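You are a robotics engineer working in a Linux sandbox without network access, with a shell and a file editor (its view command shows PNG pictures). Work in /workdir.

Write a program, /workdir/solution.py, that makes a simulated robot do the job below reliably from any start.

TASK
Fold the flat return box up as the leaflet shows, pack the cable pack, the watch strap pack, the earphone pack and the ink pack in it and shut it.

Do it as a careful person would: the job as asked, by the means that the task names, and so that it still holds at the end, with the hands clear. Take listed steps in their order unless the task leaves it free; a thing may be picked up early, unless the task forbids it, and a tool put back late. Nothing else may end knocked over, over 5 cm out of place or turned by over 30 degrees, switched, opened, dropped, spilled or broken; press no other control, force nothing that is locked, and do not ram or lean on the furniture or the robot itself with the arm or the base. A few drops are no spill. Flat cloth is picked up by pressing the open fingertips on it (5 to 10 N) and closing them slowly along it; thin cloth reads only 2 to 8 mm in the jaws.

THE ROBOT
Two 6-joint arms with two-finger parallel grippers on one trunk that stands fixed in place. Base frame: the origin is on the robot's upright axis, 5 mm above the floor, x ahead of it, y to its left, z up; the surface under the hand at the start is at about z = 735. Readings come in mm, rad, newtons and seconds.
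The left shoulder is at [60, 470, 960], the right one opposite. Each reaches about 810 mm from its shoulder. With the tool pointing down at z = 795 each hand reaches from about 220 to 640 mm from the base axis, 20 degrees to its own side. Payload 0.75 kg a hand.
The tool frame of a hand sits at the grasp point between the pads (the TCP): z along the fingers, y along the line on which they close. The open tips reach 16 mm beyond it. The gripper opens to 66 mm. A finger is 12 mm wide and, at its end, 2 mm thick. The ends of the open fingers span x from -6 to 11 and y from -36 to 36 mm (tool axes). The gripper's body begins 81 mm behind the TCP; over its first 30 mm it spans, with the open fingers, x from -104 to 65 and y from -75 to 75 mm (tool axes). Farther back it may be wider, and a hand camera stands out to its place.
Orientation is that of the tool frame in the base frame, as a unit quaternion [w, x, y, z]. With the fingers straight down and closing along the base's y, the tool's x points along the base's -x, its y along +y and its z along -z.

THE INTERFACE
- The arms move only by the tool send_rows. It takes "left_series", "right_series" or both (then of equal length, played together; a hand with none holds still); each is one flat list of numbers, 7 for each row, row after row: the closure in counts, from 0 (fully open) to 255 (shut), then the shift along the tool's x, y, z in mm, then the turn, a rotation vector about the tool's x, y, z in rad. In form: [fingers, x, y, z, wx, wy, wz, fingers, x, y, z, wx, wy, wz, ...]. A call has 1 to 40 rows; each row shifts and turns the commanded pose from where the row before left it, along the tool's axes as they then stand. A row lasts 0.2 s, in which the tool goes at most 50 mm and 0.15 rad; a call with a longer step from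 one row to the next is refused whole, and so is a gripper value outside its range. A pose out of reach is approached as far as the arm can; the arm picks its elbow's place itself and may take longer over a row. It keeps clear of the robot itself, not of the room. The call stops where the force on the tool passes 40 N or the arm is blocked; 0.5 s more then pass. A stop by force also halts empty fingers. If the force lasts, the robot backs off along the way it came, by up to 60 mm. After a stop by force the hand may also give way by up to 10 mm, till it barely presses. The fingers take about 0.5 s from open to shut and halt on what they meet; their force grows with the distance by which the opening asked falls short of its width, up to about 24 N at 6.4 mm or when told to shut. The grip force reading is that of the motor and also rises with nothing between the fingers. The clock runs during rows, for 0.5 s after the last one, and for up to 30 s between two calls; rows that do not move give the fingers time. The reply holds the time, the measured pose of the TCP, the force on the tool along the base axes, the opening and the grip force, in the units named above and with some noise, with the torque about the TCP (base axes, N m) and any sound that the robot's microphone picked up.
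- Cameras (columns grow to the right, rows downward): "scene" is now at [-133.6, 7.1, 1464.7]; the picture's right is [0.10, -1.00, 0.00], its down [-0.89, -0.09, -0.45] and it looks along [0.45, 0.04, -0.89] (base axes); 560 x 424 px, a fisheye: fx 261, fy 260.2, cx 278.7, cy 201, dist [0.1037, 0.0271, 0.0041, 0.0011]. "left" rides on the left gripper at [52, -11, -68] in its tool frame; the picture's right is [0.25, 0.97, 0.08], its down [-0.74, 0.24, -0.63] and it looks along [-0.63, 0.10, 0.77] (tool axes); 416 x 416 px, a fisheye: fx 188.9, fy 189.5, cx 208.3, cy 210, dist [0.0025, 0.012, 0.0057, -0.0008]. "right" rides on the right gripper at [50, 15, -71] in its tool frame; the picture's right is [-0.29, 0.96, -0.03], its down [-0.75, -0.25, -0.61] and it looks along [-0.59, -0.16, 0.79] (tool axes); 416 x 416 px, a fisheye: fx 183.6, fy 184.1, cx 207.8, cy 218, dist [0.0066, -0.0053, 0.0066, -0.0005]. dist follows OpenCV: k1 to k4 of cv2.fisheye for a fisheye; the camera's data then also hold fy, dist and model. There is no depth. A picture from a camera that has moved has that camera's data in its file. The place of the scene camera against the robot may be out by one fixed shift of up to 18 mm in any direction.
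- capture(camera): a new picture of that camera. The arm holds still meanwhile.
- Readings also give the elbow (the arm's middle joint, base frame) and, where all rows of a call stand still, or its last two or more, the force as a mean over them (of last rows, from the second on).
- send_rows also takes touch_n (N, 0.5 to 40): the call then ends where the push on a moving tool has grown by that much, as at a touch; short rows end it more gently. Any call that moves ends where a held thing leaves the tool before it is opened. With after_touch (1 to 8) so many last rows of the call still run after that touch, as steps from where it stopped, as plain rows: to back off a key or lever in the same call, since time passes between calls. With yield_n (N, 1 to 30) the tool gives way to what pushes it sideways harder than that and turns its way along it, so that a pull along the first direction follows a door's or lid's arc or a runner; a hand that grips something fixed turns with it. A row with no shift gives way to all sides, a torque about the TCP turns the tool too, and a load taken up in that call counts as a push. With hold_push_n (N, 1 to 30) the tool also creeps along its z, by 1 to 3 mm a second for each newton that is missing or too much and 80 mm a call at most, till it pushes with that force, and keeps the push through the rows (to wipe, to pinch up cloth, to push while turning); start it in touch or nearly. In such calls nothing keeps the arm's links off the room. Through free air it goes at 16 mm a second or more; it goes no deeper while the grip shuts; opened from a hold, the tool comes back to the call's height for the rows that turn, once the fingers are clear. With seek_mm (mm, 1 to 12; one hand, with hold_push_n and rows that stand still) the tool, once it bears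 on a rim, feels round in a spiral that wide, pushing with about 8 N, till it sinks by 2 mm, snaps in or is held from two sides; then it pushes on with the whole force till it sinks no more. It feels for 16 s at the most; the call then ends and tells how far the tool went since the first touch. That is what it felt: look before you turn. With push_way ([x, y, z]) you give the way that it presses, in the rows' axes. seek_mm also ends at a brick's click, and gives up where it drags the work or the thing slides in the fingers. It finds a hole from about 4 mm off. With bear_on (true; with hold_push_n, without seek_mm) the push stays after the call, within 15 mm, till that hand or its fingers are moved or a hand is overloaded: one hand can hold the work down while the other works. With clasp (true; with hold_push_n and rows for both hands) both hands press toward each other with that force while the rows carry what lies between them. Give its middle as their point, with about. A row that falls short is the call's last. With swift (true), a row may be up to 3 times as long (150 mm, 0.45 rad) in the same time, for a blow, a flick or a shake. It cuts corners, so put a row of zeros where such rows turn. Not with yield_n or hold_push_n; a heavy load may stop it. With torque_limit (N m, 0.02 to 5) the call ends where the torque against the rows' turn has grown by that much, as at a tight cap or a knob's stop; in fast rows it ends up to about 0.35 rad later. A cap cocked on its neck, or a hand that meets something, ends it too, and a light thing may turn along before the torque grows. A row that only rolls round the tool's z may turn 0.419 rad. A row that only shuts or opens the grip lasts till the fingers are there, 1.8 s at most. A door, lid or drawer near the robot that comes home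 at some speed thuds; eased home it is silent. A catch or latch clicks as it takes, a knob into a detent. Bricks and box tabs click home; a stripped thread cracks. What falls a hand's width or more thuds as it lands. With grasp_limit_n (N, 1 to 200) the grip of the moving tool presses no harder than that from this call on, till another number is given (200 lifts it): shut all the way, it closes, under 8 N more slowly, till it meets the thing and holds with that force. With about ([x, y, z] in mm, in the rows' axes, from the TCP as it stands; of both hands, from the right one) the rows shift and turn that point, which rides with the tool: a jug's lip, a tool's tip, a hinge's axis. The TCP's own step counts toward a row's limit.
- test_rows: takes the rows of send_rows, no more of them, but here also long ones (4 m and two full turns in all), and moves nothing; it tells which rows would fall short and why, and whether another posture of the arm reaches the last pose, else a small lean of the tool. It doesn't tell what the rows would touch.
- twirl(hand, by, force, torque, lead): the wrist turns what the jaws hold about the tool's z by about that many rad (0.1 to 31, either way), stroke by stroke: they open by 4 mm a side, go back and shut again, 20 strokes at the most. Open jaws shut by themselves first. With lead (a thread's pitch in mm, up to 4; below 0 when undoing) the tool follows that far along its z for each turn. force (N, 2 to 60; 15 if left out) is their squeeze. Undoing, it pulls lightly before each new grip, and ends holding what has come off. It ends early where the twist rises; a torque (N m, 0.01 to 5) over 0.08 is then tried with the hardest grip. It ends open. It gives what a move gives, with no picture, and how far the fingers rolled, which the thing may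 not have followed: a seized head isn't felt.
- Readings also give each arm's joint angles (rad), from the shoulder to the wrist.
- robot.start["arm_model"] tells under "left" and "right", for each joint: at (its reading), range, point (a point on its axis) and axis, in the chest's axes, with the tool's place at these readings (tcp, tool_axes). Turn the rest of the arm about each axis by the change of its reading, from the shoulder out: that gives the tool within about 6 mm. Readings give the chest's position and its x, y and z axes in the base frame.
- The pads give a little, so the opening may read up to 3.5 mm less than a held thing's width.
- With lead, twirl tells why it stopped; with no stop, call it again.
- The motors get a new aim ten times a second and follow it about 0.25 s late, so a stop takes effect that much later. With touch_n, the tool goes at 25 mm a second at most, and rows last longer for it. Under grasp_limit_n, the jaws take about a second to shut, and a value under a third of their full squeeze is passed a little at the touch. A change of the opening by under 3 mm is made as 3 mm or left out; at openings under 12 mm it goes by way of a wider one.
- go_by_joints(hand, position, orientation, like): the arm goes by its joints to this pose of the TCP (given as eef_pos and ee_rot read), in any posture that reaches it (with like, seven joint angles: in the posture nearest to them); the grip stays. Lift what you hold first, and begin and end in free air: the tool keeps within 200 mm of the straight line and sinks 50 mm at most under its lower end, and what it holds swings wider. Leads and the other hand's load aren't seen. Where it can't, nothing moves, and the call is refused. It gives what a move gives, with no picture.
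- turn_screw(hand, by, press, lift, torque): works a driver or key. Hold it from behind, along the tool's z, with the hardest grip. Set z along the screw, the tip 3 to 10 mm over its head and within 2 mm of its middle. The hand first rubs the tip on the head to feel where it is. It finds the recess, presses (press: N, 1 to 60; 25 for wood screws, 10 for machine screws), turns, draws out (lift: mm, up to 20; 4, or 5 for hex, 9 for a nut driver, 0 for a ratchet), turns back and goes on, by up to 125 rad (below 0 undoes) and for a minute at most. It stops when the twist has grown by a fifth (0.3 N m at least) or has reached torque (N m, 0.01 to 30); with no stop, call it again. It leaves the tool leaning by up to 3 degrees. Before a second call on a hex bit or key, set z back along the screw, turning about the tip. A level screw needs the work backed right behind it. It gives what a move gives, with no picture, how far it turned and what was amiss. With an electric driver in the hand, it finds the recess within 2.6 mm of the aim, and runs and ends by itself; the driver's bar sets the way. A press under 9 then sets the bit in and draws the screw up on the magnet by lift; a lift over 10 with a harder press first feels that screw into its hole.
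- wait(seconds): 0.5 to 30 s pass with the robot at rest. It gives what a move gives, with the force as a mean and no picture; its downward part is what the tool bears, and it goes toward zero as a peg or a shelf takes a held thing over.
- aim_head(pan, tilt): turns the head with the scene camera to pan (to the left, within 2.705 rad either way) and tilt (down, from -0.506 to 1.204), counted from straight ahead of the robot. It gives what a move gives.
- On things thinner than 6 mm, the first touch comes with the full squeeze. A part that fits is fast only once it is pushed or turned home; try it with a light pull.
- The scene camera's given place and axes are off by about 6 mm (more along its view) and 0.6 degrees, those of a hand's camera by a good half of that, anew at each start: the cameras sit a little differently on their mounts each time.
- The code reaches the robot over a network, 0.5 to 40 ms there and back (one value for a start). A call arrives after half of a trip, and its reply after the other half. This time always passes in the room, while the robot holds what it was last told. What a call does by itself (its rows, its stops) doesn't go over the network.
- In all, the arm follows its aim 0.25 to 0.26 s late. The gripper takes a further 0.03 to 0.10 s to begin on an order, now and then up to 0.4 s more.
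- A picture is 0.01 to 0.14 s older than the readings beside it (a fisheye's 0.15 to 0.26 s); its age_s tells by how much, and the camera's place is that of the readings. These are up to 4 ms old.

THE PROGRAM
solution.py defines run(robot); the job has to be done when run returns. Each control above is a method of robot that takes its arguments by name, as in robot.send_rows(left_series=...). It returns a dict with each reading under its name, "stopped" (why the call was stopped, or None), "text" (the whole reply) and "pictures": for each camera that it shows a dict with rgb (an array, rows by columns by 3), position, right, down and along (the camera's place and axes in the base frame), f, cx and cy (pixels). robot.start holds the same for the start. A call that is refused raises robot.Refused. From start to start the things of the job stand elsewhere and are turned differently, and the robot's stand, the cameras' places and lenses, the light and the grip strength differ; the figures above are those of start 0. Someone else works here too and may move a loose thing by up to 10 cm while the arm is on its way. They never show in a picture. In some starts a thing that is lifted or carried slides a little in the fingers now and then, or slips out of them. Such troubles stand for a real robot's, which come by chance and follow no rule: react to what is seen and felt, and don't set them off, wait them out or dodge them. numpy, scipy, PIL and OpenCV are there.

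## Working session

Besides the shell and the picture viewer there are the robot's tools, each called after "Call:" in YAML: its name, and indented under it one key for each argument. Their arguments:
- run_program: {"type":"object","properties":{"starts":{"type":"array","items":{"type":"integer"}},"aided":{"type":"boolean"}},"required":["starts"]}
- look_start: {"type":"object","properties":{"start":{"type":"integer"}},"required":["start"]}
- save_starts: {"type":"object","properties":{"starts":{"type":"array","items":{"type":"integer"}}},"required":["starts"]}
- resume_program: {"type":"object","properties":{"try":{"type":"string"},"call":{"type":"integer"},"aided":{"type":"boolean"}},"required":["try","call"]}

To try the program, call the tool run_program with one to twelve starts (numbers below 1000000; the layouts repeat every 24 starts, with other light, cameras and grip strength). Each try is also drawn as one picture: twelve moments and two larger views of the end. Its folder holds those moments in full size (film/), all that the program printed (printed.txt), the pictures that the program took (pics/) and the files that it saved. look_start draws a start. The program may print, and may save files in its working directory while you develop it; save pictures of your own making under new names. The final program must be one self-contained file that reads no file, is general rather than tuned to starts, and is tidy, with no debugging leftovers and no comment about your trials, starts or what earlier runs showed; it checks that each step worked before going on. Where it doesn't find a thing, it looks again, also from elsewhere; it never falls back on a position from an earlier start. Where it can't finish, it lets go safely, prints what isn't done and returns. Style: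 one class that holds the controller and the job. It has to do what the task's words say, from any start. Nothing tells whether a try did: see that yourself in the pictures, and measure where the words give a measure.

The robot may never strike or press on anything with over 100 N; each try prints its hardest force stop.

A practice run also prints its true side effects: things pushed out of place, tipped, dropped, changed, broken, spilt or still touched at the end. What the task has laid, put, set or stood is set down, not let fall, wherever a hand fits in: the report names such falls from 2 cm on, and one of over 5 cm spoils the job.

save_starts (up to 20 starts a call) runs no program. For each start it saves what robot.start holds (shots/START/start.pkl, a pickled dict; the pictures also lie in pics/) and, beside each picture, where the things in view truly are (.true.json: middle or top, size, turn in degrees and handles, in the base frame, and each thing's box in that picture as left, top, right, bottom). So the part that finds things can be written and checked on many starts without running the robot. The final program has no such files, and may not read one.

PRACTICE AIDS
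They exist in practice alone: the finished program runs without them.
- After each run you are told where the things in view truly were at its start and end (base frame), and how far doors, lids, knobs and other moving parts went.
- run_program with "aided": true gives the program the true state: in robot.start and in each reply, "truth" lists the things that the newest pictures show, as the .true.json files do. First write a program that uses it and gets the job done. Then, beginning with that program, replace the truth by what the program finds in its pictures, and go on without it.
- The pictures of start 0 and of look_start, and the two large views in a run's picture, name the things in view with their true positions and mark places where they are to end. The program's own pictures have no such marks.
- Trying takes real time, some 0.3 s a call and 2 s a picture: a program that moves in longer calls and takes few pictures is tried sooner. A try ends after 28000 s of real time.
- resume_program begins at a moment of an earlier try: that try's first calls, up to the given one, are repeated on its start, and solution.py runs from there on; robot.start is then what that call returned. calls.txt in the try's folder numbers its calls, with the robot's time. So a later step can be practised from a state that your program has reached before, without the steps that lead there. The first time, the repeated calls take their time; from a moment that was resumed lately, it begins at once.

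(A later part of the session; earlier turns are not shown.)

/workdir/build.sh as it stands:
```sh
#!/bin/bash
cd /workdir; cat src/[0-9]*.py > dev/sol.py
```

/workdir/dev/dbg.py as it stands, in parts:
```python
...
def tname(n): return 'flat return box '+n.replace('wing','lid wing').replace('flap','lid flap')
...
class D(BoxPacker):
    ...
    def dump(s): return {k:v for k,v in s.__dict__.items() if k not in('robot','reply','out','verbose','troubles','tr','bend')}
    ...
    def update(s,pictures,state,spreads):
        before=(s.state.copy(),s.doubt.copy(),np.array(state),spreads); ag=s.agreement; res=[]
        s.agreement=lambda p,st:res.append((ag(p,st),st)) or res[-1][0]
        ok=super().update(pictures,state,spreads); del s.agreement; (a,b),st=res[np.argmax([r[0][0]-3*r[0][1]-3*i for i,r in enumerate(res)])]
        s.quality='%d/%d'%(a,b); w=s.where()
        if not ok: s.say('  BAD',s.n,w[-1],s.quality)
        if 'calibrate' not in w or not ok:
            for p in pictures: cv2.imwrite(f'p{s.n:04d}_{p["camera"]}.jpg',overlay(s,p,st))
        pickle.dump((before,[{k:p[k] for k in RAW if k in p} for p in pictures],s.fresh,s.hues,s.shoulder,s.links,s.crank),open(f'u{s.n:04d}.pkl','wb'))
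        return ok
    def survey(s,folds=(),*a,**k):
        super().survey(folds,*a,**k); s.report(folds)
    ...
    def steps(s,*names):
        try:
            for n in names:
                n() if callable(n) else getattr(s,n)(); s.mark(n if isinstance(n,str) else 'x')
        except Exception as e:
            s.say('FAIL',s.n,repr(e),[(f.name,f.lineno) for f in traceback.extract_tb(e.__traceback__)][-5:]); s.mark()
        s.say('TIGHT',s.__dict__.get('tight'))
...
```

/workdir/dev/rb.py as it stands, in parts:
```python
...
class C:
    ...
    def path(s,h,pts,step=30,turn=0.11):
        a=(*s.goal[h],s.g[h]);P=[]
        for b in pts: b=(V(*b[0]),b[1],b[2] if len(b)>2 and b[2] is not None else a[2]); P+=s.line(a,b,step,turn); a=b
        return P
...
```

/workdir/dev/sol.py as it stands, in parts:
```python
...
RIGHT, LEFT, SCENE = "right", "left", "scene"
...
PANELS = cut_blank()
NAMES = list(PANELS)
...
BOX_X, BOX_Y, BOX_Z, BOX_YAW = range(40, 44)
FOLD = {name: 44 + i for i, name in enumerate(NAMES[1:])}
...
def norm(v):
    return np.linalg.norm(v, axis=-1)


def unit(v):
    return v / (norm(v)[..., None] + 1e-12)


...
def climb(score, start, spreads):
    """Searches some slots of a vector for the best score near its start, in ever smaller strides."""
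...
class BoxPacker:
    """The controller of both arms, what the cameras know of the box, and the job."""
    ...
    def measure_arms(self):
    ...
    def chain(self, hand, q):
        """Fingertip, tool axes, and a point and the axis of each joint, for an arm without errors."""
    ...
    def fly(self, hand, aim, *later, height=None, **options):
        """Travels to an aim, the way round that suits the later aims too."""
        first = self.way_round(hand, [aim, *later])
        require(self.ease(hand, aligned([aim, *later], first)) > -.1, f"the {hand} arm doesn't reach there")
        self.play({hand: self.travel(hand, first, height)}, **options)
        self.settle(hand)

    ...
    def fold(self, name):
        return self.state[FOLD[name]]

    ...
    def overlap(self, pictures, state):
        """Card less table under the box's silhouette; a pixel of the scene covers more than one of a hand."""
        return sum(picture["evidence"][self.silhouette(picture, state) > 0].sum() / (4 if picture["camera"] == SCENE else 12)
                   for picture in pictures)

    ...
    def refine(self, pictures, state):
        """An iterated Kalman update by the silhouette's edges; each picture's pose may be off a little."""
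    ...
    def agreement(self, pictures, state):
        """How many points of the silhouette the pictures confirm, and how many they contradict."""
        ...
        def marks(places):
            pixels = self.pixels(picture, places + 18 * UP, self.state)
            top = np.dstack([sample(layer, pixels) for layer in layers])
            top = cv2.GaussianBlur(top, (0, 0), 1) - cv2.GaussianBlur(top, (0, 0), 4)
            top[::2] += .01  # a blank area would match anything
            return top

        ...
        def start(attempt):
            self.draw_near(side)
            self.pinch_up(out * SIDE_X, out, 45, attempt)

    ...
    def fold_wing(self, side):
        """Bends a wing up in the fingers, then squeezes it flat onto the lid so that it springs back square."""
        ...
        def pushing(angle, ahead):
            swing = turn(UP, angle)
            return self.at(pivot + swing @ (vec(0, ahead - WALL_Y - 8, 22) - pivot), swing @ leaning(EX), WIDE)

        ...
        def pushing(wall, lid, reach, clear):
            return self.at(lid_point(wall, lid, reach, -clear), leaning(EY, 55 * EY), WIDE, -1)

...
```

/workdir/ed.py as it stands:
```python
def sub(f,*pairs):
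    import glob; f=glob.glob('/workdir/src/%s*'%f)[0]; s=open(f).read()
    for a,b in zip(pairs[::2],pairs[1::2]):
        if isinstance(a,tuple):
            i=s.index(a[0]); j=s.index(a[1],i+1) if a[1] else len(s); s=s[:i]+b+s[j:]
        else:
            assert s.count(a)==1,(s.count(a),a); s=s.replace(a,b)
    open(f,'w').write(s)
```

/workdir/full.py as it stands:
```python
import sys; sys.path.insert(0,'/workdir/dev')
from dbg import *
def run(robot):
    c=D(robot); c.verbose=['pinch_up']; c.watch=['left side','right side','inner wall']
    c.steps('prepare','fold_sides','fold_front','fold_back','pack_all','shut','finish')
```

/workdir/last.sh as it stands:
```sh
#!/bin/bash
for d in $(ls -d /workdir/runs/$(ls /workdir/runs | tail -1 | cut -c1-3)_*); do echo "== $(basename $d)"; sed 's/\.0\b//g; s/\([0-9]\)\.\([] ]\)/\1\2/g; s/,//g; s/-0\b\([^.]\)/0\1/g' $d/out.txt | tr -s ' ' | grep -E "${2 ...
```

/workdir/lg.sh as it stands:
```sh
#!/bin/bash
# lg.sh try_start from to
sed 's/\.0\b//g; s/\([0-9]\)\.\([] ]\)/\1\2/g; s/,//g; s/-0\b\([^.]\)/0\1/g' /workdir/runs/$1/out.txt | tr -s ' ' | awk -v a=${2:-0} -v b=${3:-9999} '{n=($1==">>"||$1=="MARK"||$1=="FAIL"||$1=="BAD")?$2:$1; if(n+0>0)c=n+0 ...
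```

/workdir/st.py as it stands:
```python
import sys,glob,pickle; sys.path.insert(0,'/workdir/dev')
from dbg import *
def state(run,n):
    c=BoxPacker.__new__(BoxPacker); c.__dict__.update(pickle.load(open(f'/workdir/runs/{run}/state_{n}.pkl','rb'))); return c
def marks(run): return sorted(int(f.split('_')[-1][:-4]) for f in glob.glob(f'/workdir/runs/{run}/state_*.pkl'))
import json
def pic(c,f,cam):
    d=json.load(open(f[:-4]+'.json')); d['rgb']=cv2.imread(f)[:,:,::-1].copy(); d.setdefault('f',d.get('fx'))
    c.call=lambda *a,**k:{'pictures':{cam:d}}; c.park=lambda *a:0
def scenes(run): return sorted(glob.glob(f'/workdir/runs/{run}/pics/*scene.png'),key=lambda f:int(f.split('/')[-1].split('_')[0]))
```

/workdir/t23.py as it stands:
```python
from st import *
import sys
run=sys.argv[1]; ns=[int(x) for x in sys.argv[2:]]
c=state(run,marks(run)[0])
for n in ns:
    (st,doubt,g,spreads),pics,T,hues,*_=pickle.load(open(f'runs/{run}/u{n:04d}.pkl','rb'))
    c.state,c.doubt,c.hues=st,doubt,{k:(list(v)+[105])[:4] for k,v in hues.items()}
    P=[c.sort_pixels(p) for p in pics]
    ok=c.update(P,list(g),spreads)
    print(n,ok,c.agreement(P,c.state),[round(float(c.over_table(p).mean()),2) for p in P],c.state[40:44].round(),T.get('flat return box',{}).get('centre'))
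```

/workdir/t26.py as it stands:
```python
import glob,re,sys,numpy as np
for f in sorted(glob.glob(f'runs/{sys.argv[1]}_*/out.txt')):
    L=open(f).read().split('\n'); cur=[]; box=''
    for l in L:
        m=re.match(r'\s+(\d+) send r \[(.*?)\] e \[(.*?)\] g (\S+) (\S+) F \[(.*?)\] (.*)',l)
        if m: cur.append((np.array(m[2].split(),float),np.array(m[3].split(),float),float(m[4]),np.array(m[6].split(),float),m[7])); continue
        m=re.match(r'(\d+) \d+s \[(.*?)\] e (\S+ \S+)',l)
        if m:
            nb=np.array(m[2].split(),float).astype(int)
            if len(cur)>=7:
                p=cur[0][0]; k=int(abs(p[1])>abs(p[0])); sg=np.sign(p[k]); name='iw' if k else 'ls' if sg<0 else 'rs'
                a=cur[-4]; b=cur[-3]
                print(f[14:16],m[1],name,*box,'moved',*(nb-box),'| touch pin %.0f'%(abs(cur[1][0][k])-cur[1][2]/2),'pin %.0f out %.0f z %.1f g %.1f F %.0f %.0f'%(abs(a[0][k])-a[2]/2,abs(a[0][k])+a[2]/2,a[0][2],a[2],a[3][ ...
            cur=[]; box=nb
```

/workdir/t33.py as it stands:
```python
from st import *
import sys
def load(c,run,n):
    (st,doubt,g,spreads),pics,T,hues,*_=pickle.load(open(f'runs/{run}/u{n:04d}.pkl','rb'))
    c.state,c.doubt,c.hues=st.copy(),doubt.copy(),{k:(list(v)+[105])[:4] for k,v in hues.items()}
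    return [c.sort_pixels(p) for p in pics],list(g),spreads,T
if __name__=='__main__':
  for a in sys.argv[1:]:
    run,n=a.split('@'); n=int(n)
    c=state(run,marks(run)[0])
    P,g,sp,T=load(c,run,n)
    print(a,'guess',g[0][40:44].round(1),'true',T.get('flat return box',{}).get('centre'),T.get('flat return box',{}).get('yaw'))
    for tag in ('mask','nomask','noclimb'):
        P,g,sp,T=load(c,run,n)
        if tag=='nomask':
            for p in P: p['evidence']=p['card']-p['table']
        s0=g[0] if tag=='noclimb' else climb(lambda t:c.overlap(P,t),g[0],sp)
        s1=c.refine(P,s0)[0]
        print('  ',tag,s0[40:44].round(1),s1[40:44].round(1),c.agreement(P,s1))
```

```bash
cd /workdir && ./lg.sh 145_start116 0 104 | cut -c1-130; echo; ./lg.sh 145_start58 240 400 | cut -c1-170; cat mont.py
```

```text
57 96s [ 353 -399 -164] e 0 0 0 197/0
MARK 57 prepare 96
64 114s [ 377 -355 -164] e 0 -1 0 227/0
 65 send r [99.9 1.3 -9.5] e [ -7 1 -16] g 63.1 0 F [0 0 1] ls0 rs0 iw-0
 68 send r [ 96.9 0.5 -14.3] e [ -7 1 -17] g 50.2 0 F [ 3 0 1] ls0 rs0 iw-0
 >> 69 send stopped in row 3 (right hand): the force on the tool passed its limit at 59 N (the readings are from after the stop)
 69 send r [ 95.1 0.6 -15.8] e [-1 0 3] g 50.6 1 F [ 1 -1 6] ls0 rs0 iw-0
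 >> 70 send stopped in row 1 (right hand): the force on the tool passed its limit at 61 N (the readings are from after the stop)
 70 send r [ 94 1.2 -15.4] e [-3 1 3] g 50.7 2 F [2 1 7] ls0 rs0 iw-0
 70 send l [-102.1 -610 223 ] e [-5 12 -5] g 18.2 0 F [0 0 0] ls0 rs0 iw-0
 >> 71 send stopped in row 1 (right hand): the force on the tool passed its limit at 50 N (the readings are from after the stop)
 71 send r [ 93.1 1.8 -15 ] e [-3 1 3] g 50.7 2 F [ 3 0 9] ls0 rs0 iw-0
 71 send l [-101.5 -609.9 223 ] e [-5 12 -5] g 18.2 0 F [-1 1 0] ls0 rs0 iw-0
 >> 72 send stopped in row 1 (right hand): the force on the tool passed its limit at 48 N (the readings are from after the stop)
 72 send r [ 92.7 1.8 -14.8] e [-4 1 4] g 50.7 1 F [ 3 0 11] ls0 rs0 iw-0
 72 send l [-101.8 -609.7 223.5] e [-5 12 -4] g 18.2 0 F [-1 1 1] ls0 rs0 iw-0
right side: a hand doesn't get where it should
 >> 73 send stopped in row 2 (right hand): the force on the tool passed its limit at 47 N (the readings are from after the stop)
76 134s [ 380 -353 -165] e 0 0 0 214/1 rs=0(0)
82 154s [ 452 -231 -168] e 0 1 0 196/1
 83 send r [102.9 -2 -9.8] e [ -5 -2 -16] g 61.8 0 F [-1 1 2] ls0 rs0 iw0
 86 send r [100.5 -0.3 -16.6] e [ -4 0 -19] g 48.1 0 F [ 7 3 13] ls0 rs0 iw0
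 >> 87 send stopped in row 3 (right hand): the force on the tool passed its limit at 47 N (the readings are from after the stop)
 87 send r [ 98.5 -0.5 -17.4] e [-2 0 3] g 48.8 0 F [2 1 3] ls0 rs0 iw0
 >> 88 send stopped in row 1 (right hand): the force on the tool passed its limit at 48 N (the readings are from after the stop)
 88 send r [ 98.4 -0.6 -17.1] e [-2 0 3] g 48.8 1 F [2 0 6] ls0 rs0 iw0
 88 send l [ 39.7 -509.3 223.5] e [-6 12 -4] g 18.2 0 F [-1 -1 0] ls0 rs0 iw0
 >> 89 send stopped in row 1 (right hand): the force on the tool passed its limit at 48 N (the readings are from after the stop)
 89 send r [ 98.1 -0.4 -16.8] e [-2 0 4] g 48.8 0 F [ 2 -1 9] ls0 rs0 iw0
 89 send l [ 39.6 -509.4 223.5] e [-6 12 -4] g 18.2 0 F [ 1 1 0] ls0 rs0 iw0
 >> 90 send stopped in row 1 (right hand): the force on the tool passed its limit at 51 N (the readings are from after the stop)
 90 send r [ 98.1 -0.6 -16.6] e [-2 0 4] g 48.8 0 F [2 1 9] ls0 rs0 iw0
 90 send l [ 39.6 -509.4 223.5] e [-6 12 -4] g 18.2 0 F [ 0 -1 -1] ls0 rs0 iw0
right side: a hand doesn't get where it should
 >> 91 send stopped in row 2 (right hand): the force on the tool passed its limit at 54 N (the readings are from after the stop)
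94 173s [ 456 -228 -169] e -1 1 0 210/0 rs=0(0)
 95 send r [98.1 -1.7 -8.2] e [ -8 -2 -14] g 64.7 0 F [ 1 0 1] ls0 rs0 iw0
 98 send r [ 97.3 -1.9 -16.7] e [ -5 -2 -19] g 51.5 0 F [4 2 3] ls0 rs0 iw0
 >> 99 send stopped in row 3 (right hand): the force on the tool passed its limit at 60 N (the readings are from after the stop)
 99 send r [ 94.9 -1.8 -16.9] e [-2 0 3] g 51.7 1 F [ 2 -1 8] ls0 rs0 iw0
 >> 100 send stopped in row 1 (right hand): the force on the tool passed its limit at 50 N (the readings are from after the stop)
 100 send r [ 95 -1.9 -16.6] e [-2 0 4] g 51.7 0 F [3 0 6] ls0 rs0 iw0
 100 send l [ 52.5 -507.1 223.5] e [-6 12 -4] g 18.2 0 F [ 0 0 0] ls0 rs0 iw0
 >> 101 send stopped in row 1 (right hand): the force on the tool passed its limit at 50 N (the readings are from after the stop)
 101 send r [ 94.6 -1.7 -16.3] e [-3 0 4] g 52.3 3 F [3 1 8] ls0 rs0 iw0
 101 send l [ 52.5 -507.1 223.5] e [-6 12 -4] g 18.2 0 F [-1 -1 0] ls0 rs0 iw0
 >> 102 send stopped in row 1 (right hand): the force on the tool passed its limit at 48 N (the readings are from after the stop)
 102 send r [ 94.5 -1.7 -16 ] e [-3 0 4] g 52.3 2 F [ 4 1 10] ls0 rs0 iw0
 102 send l [ 52.5 -507.1 223.5] e [-6 12 -4] g 18.2 0 F [ 1 0 -1] ls0 rs0 iw0
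right side: a hand doesn't get where it should
 >> 103 send stopped in row 2 (right hand): the force on the tool passed its limit at 50 N (the readings are from after the stop)

249 533s [ 341 -208 -95] e -3 0 0 176/0 fw=92(89) wt=85(84) iw=95(94)
MARK 249 fold_front 533
258 557s [ 324 -148 -168] e 0 2 -1 162/2
265 570s [ 325 -147 -168] e 1 3 0 125/0
277 599s [ 326 -147 -167] e 2 4 0 93/4 rbe=89(89)
289 630s [ 325 -147 -167] e 0 3 -1 127/1 lbe=85(90)
300 665s [ 321 -146 -168] e -2 1 0 128/1 wt=85(78) iw=95(101) bw=37(37)
307 680s [ 321 -146 -168] e -1 1 0 148/0 wt=85(78) iw=95(101)
319 708s [ 323 -145 -168] e 0 1 0 146/0 wt=85(78) iw=95(101) rw=65(65)
 >> 324 send stopped in row 20 (right hand): LEFT
329 733s [ 323 -144 -169] e 1 1 0 146/0 wt=85(78) iw=95(101) rw=93(96)
341 764s [ 322 -144 -169] e -1 1 0 143/0 wt=85(78) iw=95(101) lw=10
left wing: the card isn't in the fingers
351 786s [ 323 -144 -170] e -1 1 0 113/24 wt=85(78) iw=95(101) bw=36(30) lw=-4
left wing: the card isn't in the fingers
359 808s [ 322 -143 -170] e 0 2 0 116/22 wt=85(78) iw=95(101) bw=35(30) lw=-8
FAIL 359 RuntimeError("the left wing doesn't stay folded") [('steps' 77) ('fold_back' 1284) ('fold_wing' 1261) ('bend' 929) ('require' 255)]
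TIGHT {('left' 1 'hold_down'): 0.034}
import sys,cv2,numpy as np
def mont(files,cols,scale=1,crop=None,label=True):
    ims=[]
    for f in files:
        im=cv2.imread(f) if isinstance(f,str) else f
        if crop: im=im[crop[1]:crop[3],crop[0]:crop[2]]
        im=cv2.resize(im,None,fx=scale,fy=scale,interpolation=cv2.INTER_CUBIC)
        if label and isinstance(f,str): cv2.putText(im,f[-28:],(3,14),0,0.45,(0,255,255),1)
        ims.append(im)
    h=max(i.shape[0] for i in ims);w=max(i.shape[1] for i in ims)
    rows=(len(ims)+cols-1)//cols
    M=np.zeros((rows*h,cols*w,3),np.uint8)
    for k,i in enumerate(ims): M[k//cols*h:k//cols*h+i.shape[0],k%cols*w:k%cols*w+i.shape[1]]=i
    return M
if __name__=='__main__':
    cv2.imwrite(sys.argv[1],mont(sys.argv[4:],int(sys.argv[2]),float(sys.argv[3])))
```

View /workdir/runs/145_start116/film.png

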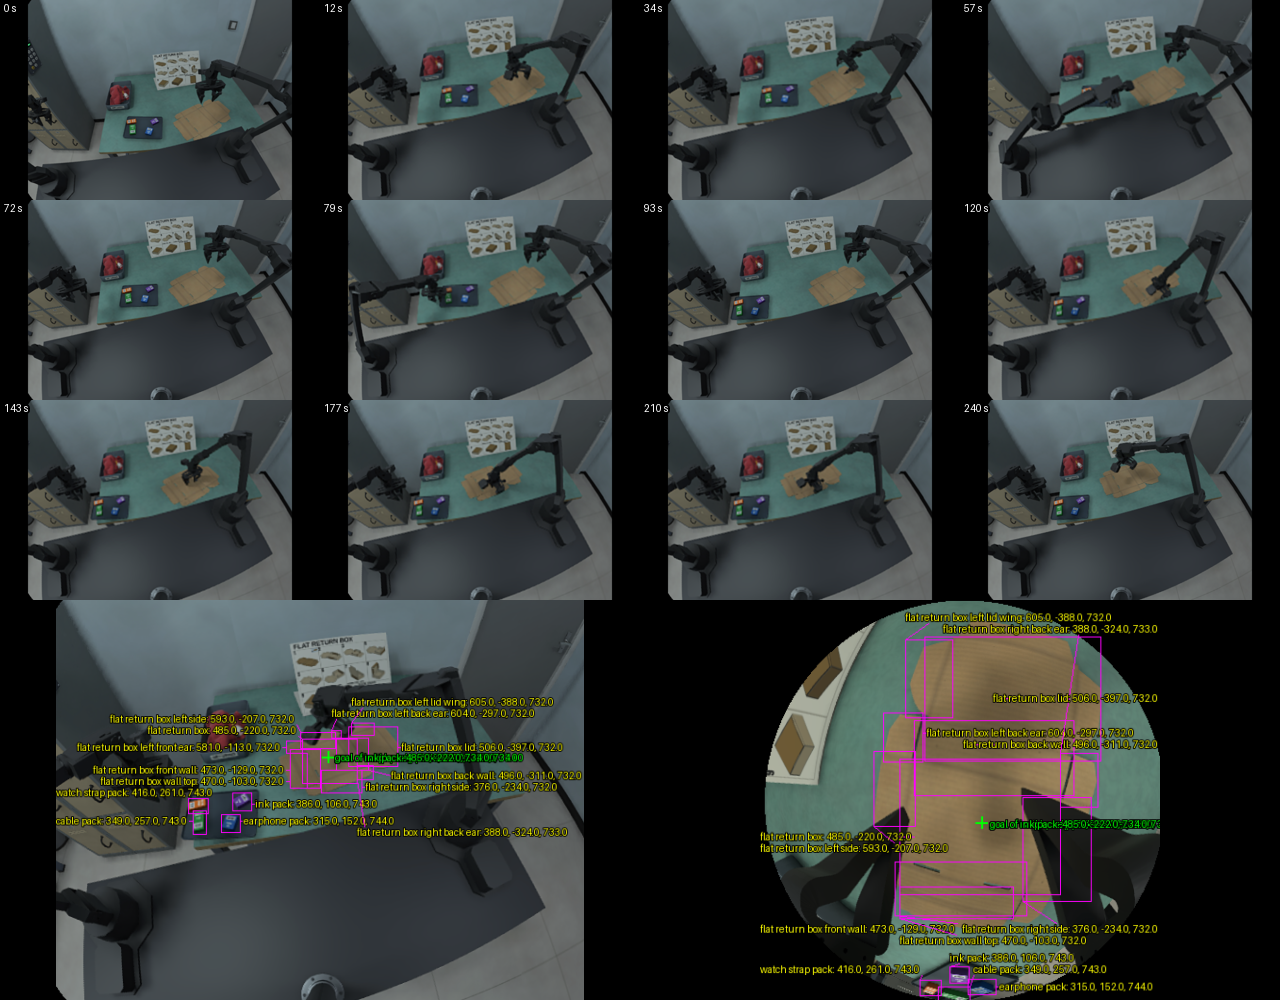

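```bash
cd /workdir && cat > t36.py <<'E'
from st import *
import os
R=[]
for n in sorted(map(int,os.listdir('shots'))):
    s=pickle.load(open(f'shots/{n}/start.pkl','rb'))
    c=BoxPacker.__new__(BoxPacker); c.reply=s; c.measure_arms()
    e=[]
    for h in HANDS:
        q=np.array(s[f"{h}_joint angles"])[JOINTS]; tip,ax=c.chain(h,q)[:2]; e.append(norm(tip-TIP*ax[:,2]-s[h+'_eef_pos']))
    R.append((n,c.crank,*c.links,s['arm_model']['right']['at'][1],*e,*c.shoulder['right'],*c.shoulder['left']))
R=np.array(R); np.set_printoptions(precision=4)
print(len(R)); print(np.median(R,0)); print(R.min(0)); print(R.max(0)); print(R[(R[:,6]>2)|(R[:,7]>2)])
print(s['arm_model']['right'])
E
python t36.py
```

```text
84
[ 116.5       0.1959  305.866   299.9955  215.7267    0.1657    0.4665    0.4985   60.     -470.      960.       60.      470.      960.    ]
[   0.        0.1957  305.7883  299.905   215.7146   -0.3512    0.1634    0.1433   59.8    -470.3     959.8      59.8     469.7     959.8   ]
[ 158.        0.5065  305.9175  300.0815  215.8332    0.4871   94.7365   94.5197   60.3    -469.8     960.2      60.3     470.2     960.2   ]
[[ 116.        0.3978  305.8553  299.9989  215.7146   -0.2969   61.6604   61.7643   60.1    -469.9     959.9      60.1     470.1     959.9   ]
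 [ 140.        0.5065  305.8823  300.0676  215.7187   -0.3512   94.7365   94.5197   60.2    -470.      960.       60.2     470.      960.    ]]
{'at': [0.89762, 0.24382, 0.0, 1.47655, 0.00122, 1.43798, 0.89186], 'range': [[-3.05433, 3.05433], [-1.81514, 1.22173], [0.0, 0.0], [0.03491, 3.10669], [-3.05433, 3.05433], [-1.8326, 2.19911], [-3.05433, 3.05433]], 'point': [[60.0, -470.0, -48.0], [60.0, -470.0, 0.0], [60.0, -470.0, 0.0], [141.2, -368.2, 276.8], [264.5, -213.6, 247.0], [326.1, -136.3, 232.1], [324.9, -137.6, 127.3]], 'axis': [[0.0, 0.0, 1.0], [-0.7818, 0.6235, 0.0], [0.0, 0.0, 0.0], [-0.7818, 0.6235, 0.0], [0.6165, 0.7731, -0.149], [-0.7817, 0.6236, 0.0013], [-0.0114, -0.0123, -0.9999]], 'slides': [False, False, False, False, False, False, False], 'tcp': [323.9, -138.7, 32.3], 'tool_axes': [[-0.9999, -0.0048, 0.0107], [-0.0049, 0.9999, -0.0122], [-0.0106, -0.0123, -0.9999]]}
```

```bash
cd /workdir && python - <<'E'
from ed import sub
sub(1,'self.crank = np.arccos(unit(upper)[2]) - model["at"][1]','self.crank = model["at"][3] - np.arccos(unit(upper) @ unit(fore))')
E
./build.sh; python t36.py | head -5; cd runs/145_start58; ls p03*; python ../../mont.py ../../v/a.png 3 1 p0329_right.jpg p0341_right.jpg p0351_right.jpg; cd ../..
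cat > solution.py <<'E'
import sys; sys.path.insert(0,'/workdir/dev')
from dbg import *
def run(robot):
    c=D(robot,('145_start58',329)); c.verbose=['swing']; c.watch=['left wing','back wall','lid']; c.split=6
    sw=c.swing
    def once(*a,**k):
        sw(*a,**k); c.survey({'left wing':60}); raise Exception('end')
    c.swing=once; c.dump=lambda:{}
    c.steps(lambda:c.fold_wing('left'))
E
```

```text
84
[ 116.5       0.1959  305.866   299.9955  215.7267    0.1657    0.4495    0.4827   60.     -470.      960.       60.      470.      960.    ]
[   0.        0.1956  305.7883  299.905   215.7146   -0.3512    0.172     0.139    59.8    -470.3     959.8      59.8     469.7     959.8   ]
[ 158.        0.1963  305.9175  300.0815  215.8332    0.4871    1.137     1.0376   60.3    -469.8     960.2      60.3     470.2     960.2   ]
[]
p0300_right.jpg
p0307_right.jpg
p0319_right.jpg
p0329_right.jpg
p0341_right.jpg
p0351_right.jpg
p0359_right.jpg
```

View /workdir/v/a.png

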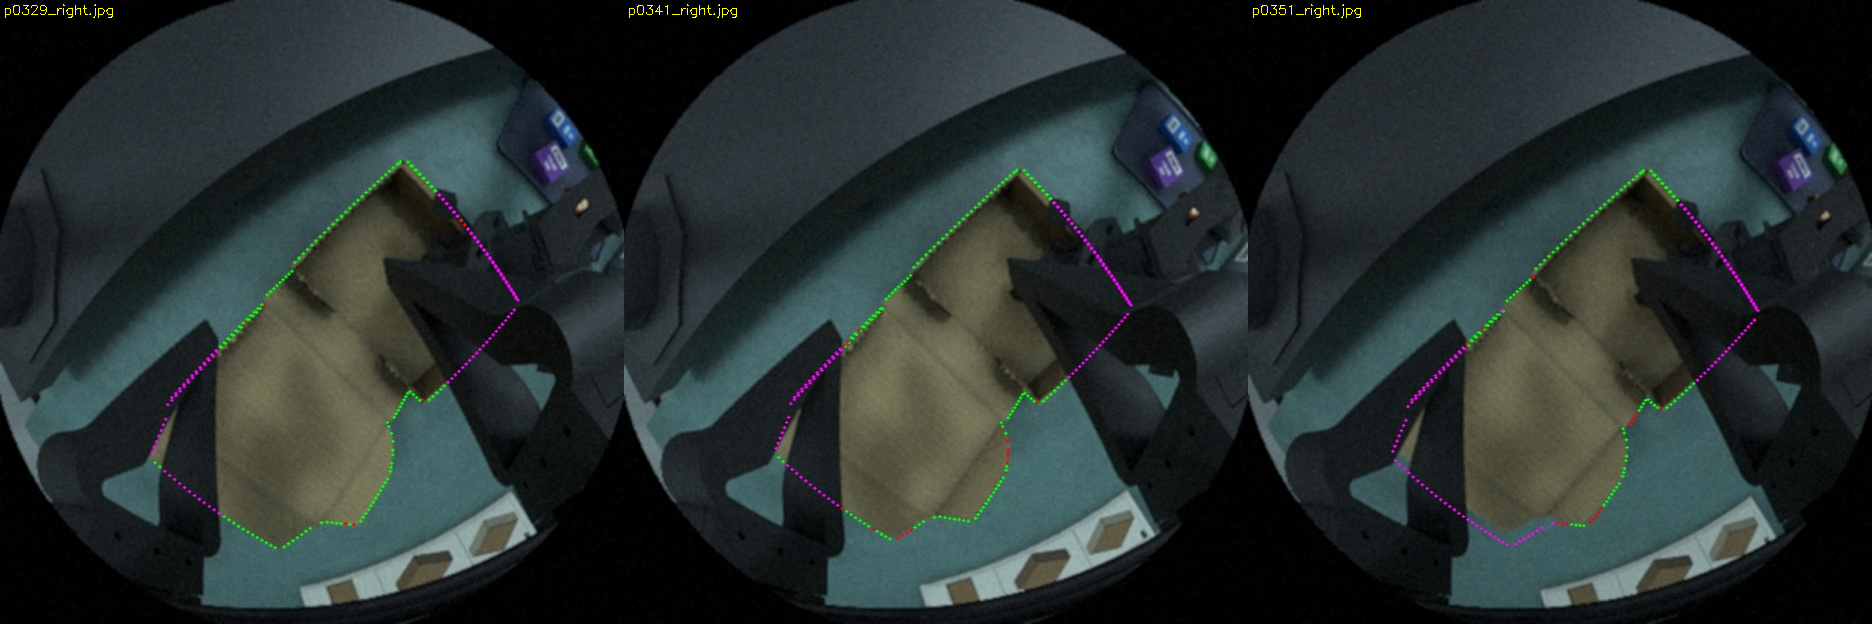

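Call:
resume_program:
  try: "145_start58"
  call: 329
  aided: true

```text
start 58: the program ran to its end; ended at 766 s after 17 calls; force stops 0; side effects: goods tray was pushed out of place; flat box front is still touched; flat box roll is still touched; flat box inner is still touched; picture: runs/146_start58/film.png
truly, at the start (base frame, mm): flat return box middle [336.0, -281.0, 734.0], turned -57.0 degrees; cable pack middle [353.0, 91.0, 745.0], turned 114.0 degrees; flat return box inside top [337.0, -280.0, 736.0], turned -57.0 degrees; watch strap pack middle [392.0, 7.0, 746.0], turned 148.0 degrees; earphone pack middle [290.0, 37.0, 746.0], turned -76.0 degrees; ink pack middle [322.0, -28.0, 746.0], turned -178.0 degrees; goods tray middle [339.0, 31.0, 739.0], turned -66.0 degrees; flat return box back wall middle [413.0, -231.0, 734.0], turned to -0.0 degrees (shut 90.0, open 0.0); flat return box left side middle [277.0, -189.0, 734.0], turned to 0.0 degrees (shut 90.0, open 0.0); flat return box front wall middle [258.0, -331.0, 734.0], turned to -0.0 degrees (shut 90.0, open 0.0); flat return box left back ear middle [353.0, -140.0, 734.0], turned to 0.0 degrees (shut 90.0, open 0.0); flat return box wall top middle [237.0, -345.0, 734.0], turned to -0.0 degrees (shut 90.0, open 0.0); flat return box right side middle [395.0, -373.0, 734.0], turned to 0.0 degrees (shut 90.0, open 0.0); flat return box left front ear middle [197.0, -240.0, 734.0], turned to -0.0 degrees (shut 90.0, open 0.0); flat return box right back ear middle [471.0, -323.0, 734.0], turned to 0.0 degrees (shut 90.0, open 0.0); flat return box inner wall middle [215.0, -358.0, 734.0], turned to 0.0 degrees (shut 90.0, open 0.0)
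truly, at the end (base frame, mm): flat return box middle [326.0, -144.0, 734.0], turned -169.0 degrees; cable pack middle [336.0, 229.0, 745.0], turned 113.0 degrees; flat return box inside top [326.0, -145.0, 736.0], turned -169.0 degrees; watch strap pack middle [373.0, 144.0, 746.0], turned 146.0 degrees; earphone pack middle [272.0, 177.0, 746.0], turned -78.0 degrees; ink pack middle [302.0, 112.0, 746.0], turned -180.0 degrees; flat return box inner wall middle [314.0, -83.0, 758.0], turned to 101.1 degrees (shut 90.0, open 0.0); flat return box front wall middle [313.0, -76.0, 757.0], turned to 89.5 degrees (shut 90.0, open 0.0); flat return box wall top middle [313.0, -79.0, 780.0], turned to 77.7 degrees (shut 90.0, open 0.0); flat return box left side middle [410.0, -127.0, 757.0], turned to 90.9 degrees (shut 90.0, open 0.0); flat return box back wall middle [342.0, -229.0, 748.0], turned to 37.4 degrees (shut 90.0, open 0.0); flat return box left back ear middle [398.0, -197.0, 756.0], turned to 88.9 degrees (shut 90.0, open 0.0); flat return box left front ear middle [370.0, -68.0, 756.0], turned to 89.6 degrees (shut 90.0, open 0.0); flat return box right side middle [241.0, -160.0, 757.0], turned to 90.5 degrees (shut 90.0, open 0.0); flat return box right back ear middle [279.0, -220.0, 757.0], turned to 88.5 degrees (shut 90.0, open 0.0); flat return box right front ear middle [256.0, -90.0, 756.0], turned to 89.6 degrees (shut 90.0, open 0.0)
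truly, parts that move: flat return box back wall turns from 90 (shut) to 0 (open) degrees: -0 at the start, -1.4 to 81 on the way, 37.4 at the end; flat return box left side turns from 90 (shut) to 0 (open) degrees: 0 at the start, 0 to 146 on the way, 90.9 at the end; flat return box front wall turns from 90 (shut) to 0 (open) degrees: -0 at the start, -0.1 to 90.6 on the way, 89.5 at the end; flat return box left back ear turns from 90 (shut) to 0 (open) degrees: 0 at the start, -27.7 to 153.9 on the way, 88.9 at the end; flat return box wall top turns from 90 (shut) to 0 (open) degrees: -0 at the start, -1.7 to 85.8 on the way, 77.7 at the end; flat return box right side turns from 90 (shut) to 0 (open) degrees: 0 at the start, 0 to 143 on the way, 90.5 at the end; flat return box left front ear turns from 90 (shut) to 0 (open) degrees: -0 at the start, -27.8 to 152.7 on the way, 89.6 at the end; flat return box right back ear turns from 90 (shut) to 0 (open) degrees: 0 at the start, -14.6 to 153.1 on the way, 88.5 at the end
```

```bash
cd /workdir && ./last.sh 60 | cut -c1-160
```

```text
== 146_start58
 330 send r [-113 213 108.8] e [ 2 9 -6] g 46.2 0 F [0 0 1] lw0 bw40 lid?
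 333 send r [-107.8 175.8 90.6] e [-1 0 0] g 46.2 0 F [-1 1 1] lw0 bw40 lid?
 334 send r [-107.8 175.7 89.9] e [-1 0 -1] g 1.8 33 F [1 0 2] lw0 bw40 lid?
 335 send r [-104.4 169.1 98.8] e [0 1 0] g 1.8 33 F [-7 -1 -2] lw26 bw40 lid?
 336 send r [-94 162.3 107 ] e [1 0 0] g 1.8 33 F [-5 -1 -3] lw58 bw39 lid?
 337 send r [-79.9 159.5 110.4] e [ 2 0 1] g 1.8 33 F [-3 -1 -3] lw89 bw40 lid?
 338 send r [-68.5 161.5 107.9] e [ 2 0 0] g 2.1 33 F [-2 0 -2] lw116 bw39 lid-0
 340 send r [-78 160 109.6] e [1 0 0] g 1.8 33 F [ 3 -1 0] lw96 bw38 lid?
 341 send r [-89.8 161.1 108 ] e [ 1 0 -1] g 1.8 33 F [ 4 -1 1] lw71 bw37 lid?
 342 send r [-91.3 161.4 107.5] e [ 1 0 -1] g 1.8 32 F [ 3 -2 0] lw67 bw37 lid?
 343 send r [-91.9 163.7 107.2] e [ 1 3 -1] g 27.9 0 F [ 4 0 1] lw66 bw37 lid?
 344 send r [-96.8 198.2 154.7] e [ 1 0 0] g 27.9 0 F [-1 -1 -3] lw? bw37 lid?
346 766s [ 323 -144 -169] e 0 1 0 143/0 wt=85(78) iw=95(101) lw=67
FAIL 346 Exception('end') [('<lambda>' 9) ('fold_wing' 1261) ('bend' 923) ('<lambda>' 1261) ('once' 7)]
TIGHT {('left' 1 'hold_down'): 0.034}
```

```bash
cd /workdir && cat > t37.py <<'E'
import os; os.environ['OMP_NUM_THREADS']=os.environ['OPENBLAS_NUM_THREADS']='1'
from t33 import *
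from multiprocessing import Pool
def job(run):
    cv2.setNumThreads(1); R=[]
    if not marks(run): return R
    c=state(run,marks(run)[0])
    if not hasattr(c,'links'): return R
    for f in sorted(glob.glob(f'runs/{run}/u*.pkl')):
        n=int(f[-8:-4])
        if len(pickle.load(open(f,'rb'))[0][2])!=3: continue
        P,g,sp,T=load(c,run,n)
        fits=[c.refine(P,climb(lambda t:c.overlap(P,t),x,sp))[0] for x in g]
        sc=[int(np.dot(c.agreement(P,s),(1,-3))) for s in fits]
        names=[k for k in FOLD if FOLD[k] in sp]
        R.append((run,n,sc,{k:([round(s[FOLD[k]]) for s in fits],T.get(tname(k),{}).get('now'),round(g[0][FOLD[k]])) for k in names}))
    return R
runs=[r for r in sorted(os.listdir('runs')) if r[:3] in sys.argv[1:]]
R=sum(Pool(2).map(job,runs,1),[]); pickle.dump(R,open('rk.pkl','wb')); print(len(R))
for run,n,sc,F in R:
    b=int(np.argmax(sc))
    if b and sc[b]>sc[0] and max(abs(v[0][b]-v[0][0]) for v in F.values())>6: print(run,n,sc,{SHORT[k]:v for k,v in F.items()})
E
time timeout 570 python t37.py 136 140 145
```

```text
490
136_start44 359 [127, 128, 127] {'lw': ([65, 18, 65], None, 60)}
136_start46 343 [117, 118, 117] {'lw': ([67, 12, 67], None, 60)}
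136_start49 215 [164, 178, 178] {'fw': ([38, 39, 39], None, 42), 'iw': ([-50, 15, 15], 9.8, 9)}
136_start49 370 [197, 198, 197] {'flap': ([70, -97, 70], 69.9, 70)}
136_start55 218 [138, 158, 158] {'fw': ([38, 39, 39], None, 42), 'iw': ([-45, 13, 13], 7.3, 9)}
136_start55 351 [97, 98, 97] {'lw': ([67, 12, 67], None, 60)}
140_start51 355 [126, 127, 126] {'lw': ([67, 13, 67], None, 60)}
140_start55 627 [22, 26, 22] {'bw': ([87, 87, 87], 87.2, 88), 'lid': ([91, 84, 91], 92.9, 91), 'flap': ([88, 88, 88], 86.7, 88)}
145_start123 350 [126, 128, 127] {'lw': ([66, 13, 66], None, 60)}
145_start147 211 [156, 167, 167] {'fw': ([38, 39, 39], None, 42), 'iw': ([-48, 15, 15], 10.2, 9)}
145_start147 559 [119, 183, 119] {'bw': ([86, 86, 86], 87.1, 88), 'lid': ([91, 87, 91], 92.0, 91), 'flap': ([88, 95, 88], 87.4, 88)}
145_start153 198 [162, 169, 169] {'fw': ([37, 37, 37], None, 42), 'iw': ([-46, 15, 15], 14.5, 9)}
145_start58 341 [137, 143, 137] {'lw': ([69, 10, 69], None, 60)}
real	1m41.945s
user	3m15.552s
sys	0m1.314s
```

```bash
cd /workdir && python - <<'E'
from ed import sub
sub(2,('    def update(self','    def viewpoint'),'''    def update(self, pictures, guesses, spreads):
        """Fits the estimate to pictures from some guesses, and keeps the best fit if the pictures bear it out.

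        Two angles of a panel can give the same silhouette, so the one nearer to what is expected is preferred.
        """
        fits = [self.refine(pictures, climb(lambda trial: self.overlap(pictures, trial), guess, spreads)) for guess in guesses]
        scores = np.dot([self.agreement(pictures, state) for state, _ in fits], (1, -3))
        best = np.argmax(scores - [.3 * np.abs(state - self.state)[BOX_YAW + 1:].sum() for state, _ in fits])
        if scores[best] >= 25:
            self.state, self.doubt = fits[best]
        return scores[best] >= 25

''')
sub(3,'''                expected = {panel: self.fold(panel) for panel in expected}
            self.survey(expected, PANELS[name].hinge * (0, .5, 0) if focus is None else focus)''','''                bearers = self.moved_by[NAMES.index(name), 1:]
                expected = {panel: self.fold(panel) for panel, bears in zip(FOLD, bearers) if bears or panel in expected}
            self.survey(expected, PANELS[name].hinge * (attempt % 2, .5, 0) if focus is None else focus)''')
sub(4,'''        raising = [pushing(*stage) for stage in ((39, 0, 110, 16), (60, 0, 100, 6), (75, 0, 70, 4), (85, 5, 56, 4), (90, 33, 55, 3))]
        self.fly(RIGHT, pushing(36, 0, 135, 27),''','''        low = min(39, self.fold("back wall") + 3)
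        raising = [pushing(*stage) for stage in ((low, 0, 110, 16), (60, 0, 100, 6), (75, 0, 70, 4), (85, 5, 56, 4), (90, 33, 55, 3))]
        self.fly(RIGHT, pushing(low - 3, 0, 135, 27),''')
E
./build.sh; python t23.py 145_start58 341; python t26.py 145 | grep iw | cut -c1-150; cp full.py solution.py; sed -i 's/np.argmax(\[r\[0\]\[0\]-3\*r\[0\]\[1\]-3\*i for i,r in enumerate(res)\])/np.argmax([r[0][0]-3*r[0][1]-.3*np.abs(r[1]-before[0])[44:].sum() for r in res])/' dev/dbg.py; grep -c 'before\[0\]' dev/dbg.py
```

```text
341 True (np.int64(137), np.int64(0)) [0.51] [ 322. -144.  734. -169.] [326.0, -144.0, 734.0]
10 196 iw 365 -302 9 moved 0 0 1 | touch pin 114 pin 120 out 165 z 0.1 g 44.3 F 7 20 | end g 40 F 22 46
12 209 iw 365 -301 10 moved -1 1 0 | touch pin 112 pin 115 out 164 z -0.5 g 49.0 F 5 29 | end g 45 F 22 39
14 185 iw 365 -306 10 moved 0 1 0 | touch pin 112 pin 116 out 165 z 0.4 g 49.1 F 7 31 | end g 45 F 24 32
14 176 iw 366 -306 9 moved 0 1 0 | touch pin 110 pin 114 out 164 z 1.5 g 49.8 F 7 25 | end g 45 F 21 34
14 201 iw 366 -305 11 moved 0 1 0 | touch pin 113 pin 116 out 165 z -0.8 g 49.2 F 6 22 | end g 45 F 21 36
15 188 iw 366 -306 9 moved 0 1 0 | touch pin 114 pin 119 out 166 z 0.1 g 46.6 F 6 31 | end g 43 F 23 45
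58 194 iw 366 -306 10 moved 0 1 0 | touch pin 114 pin 117 out 164 z -0.4 g 47.1 F 5 21 | end g 44 F 24 46
1
```

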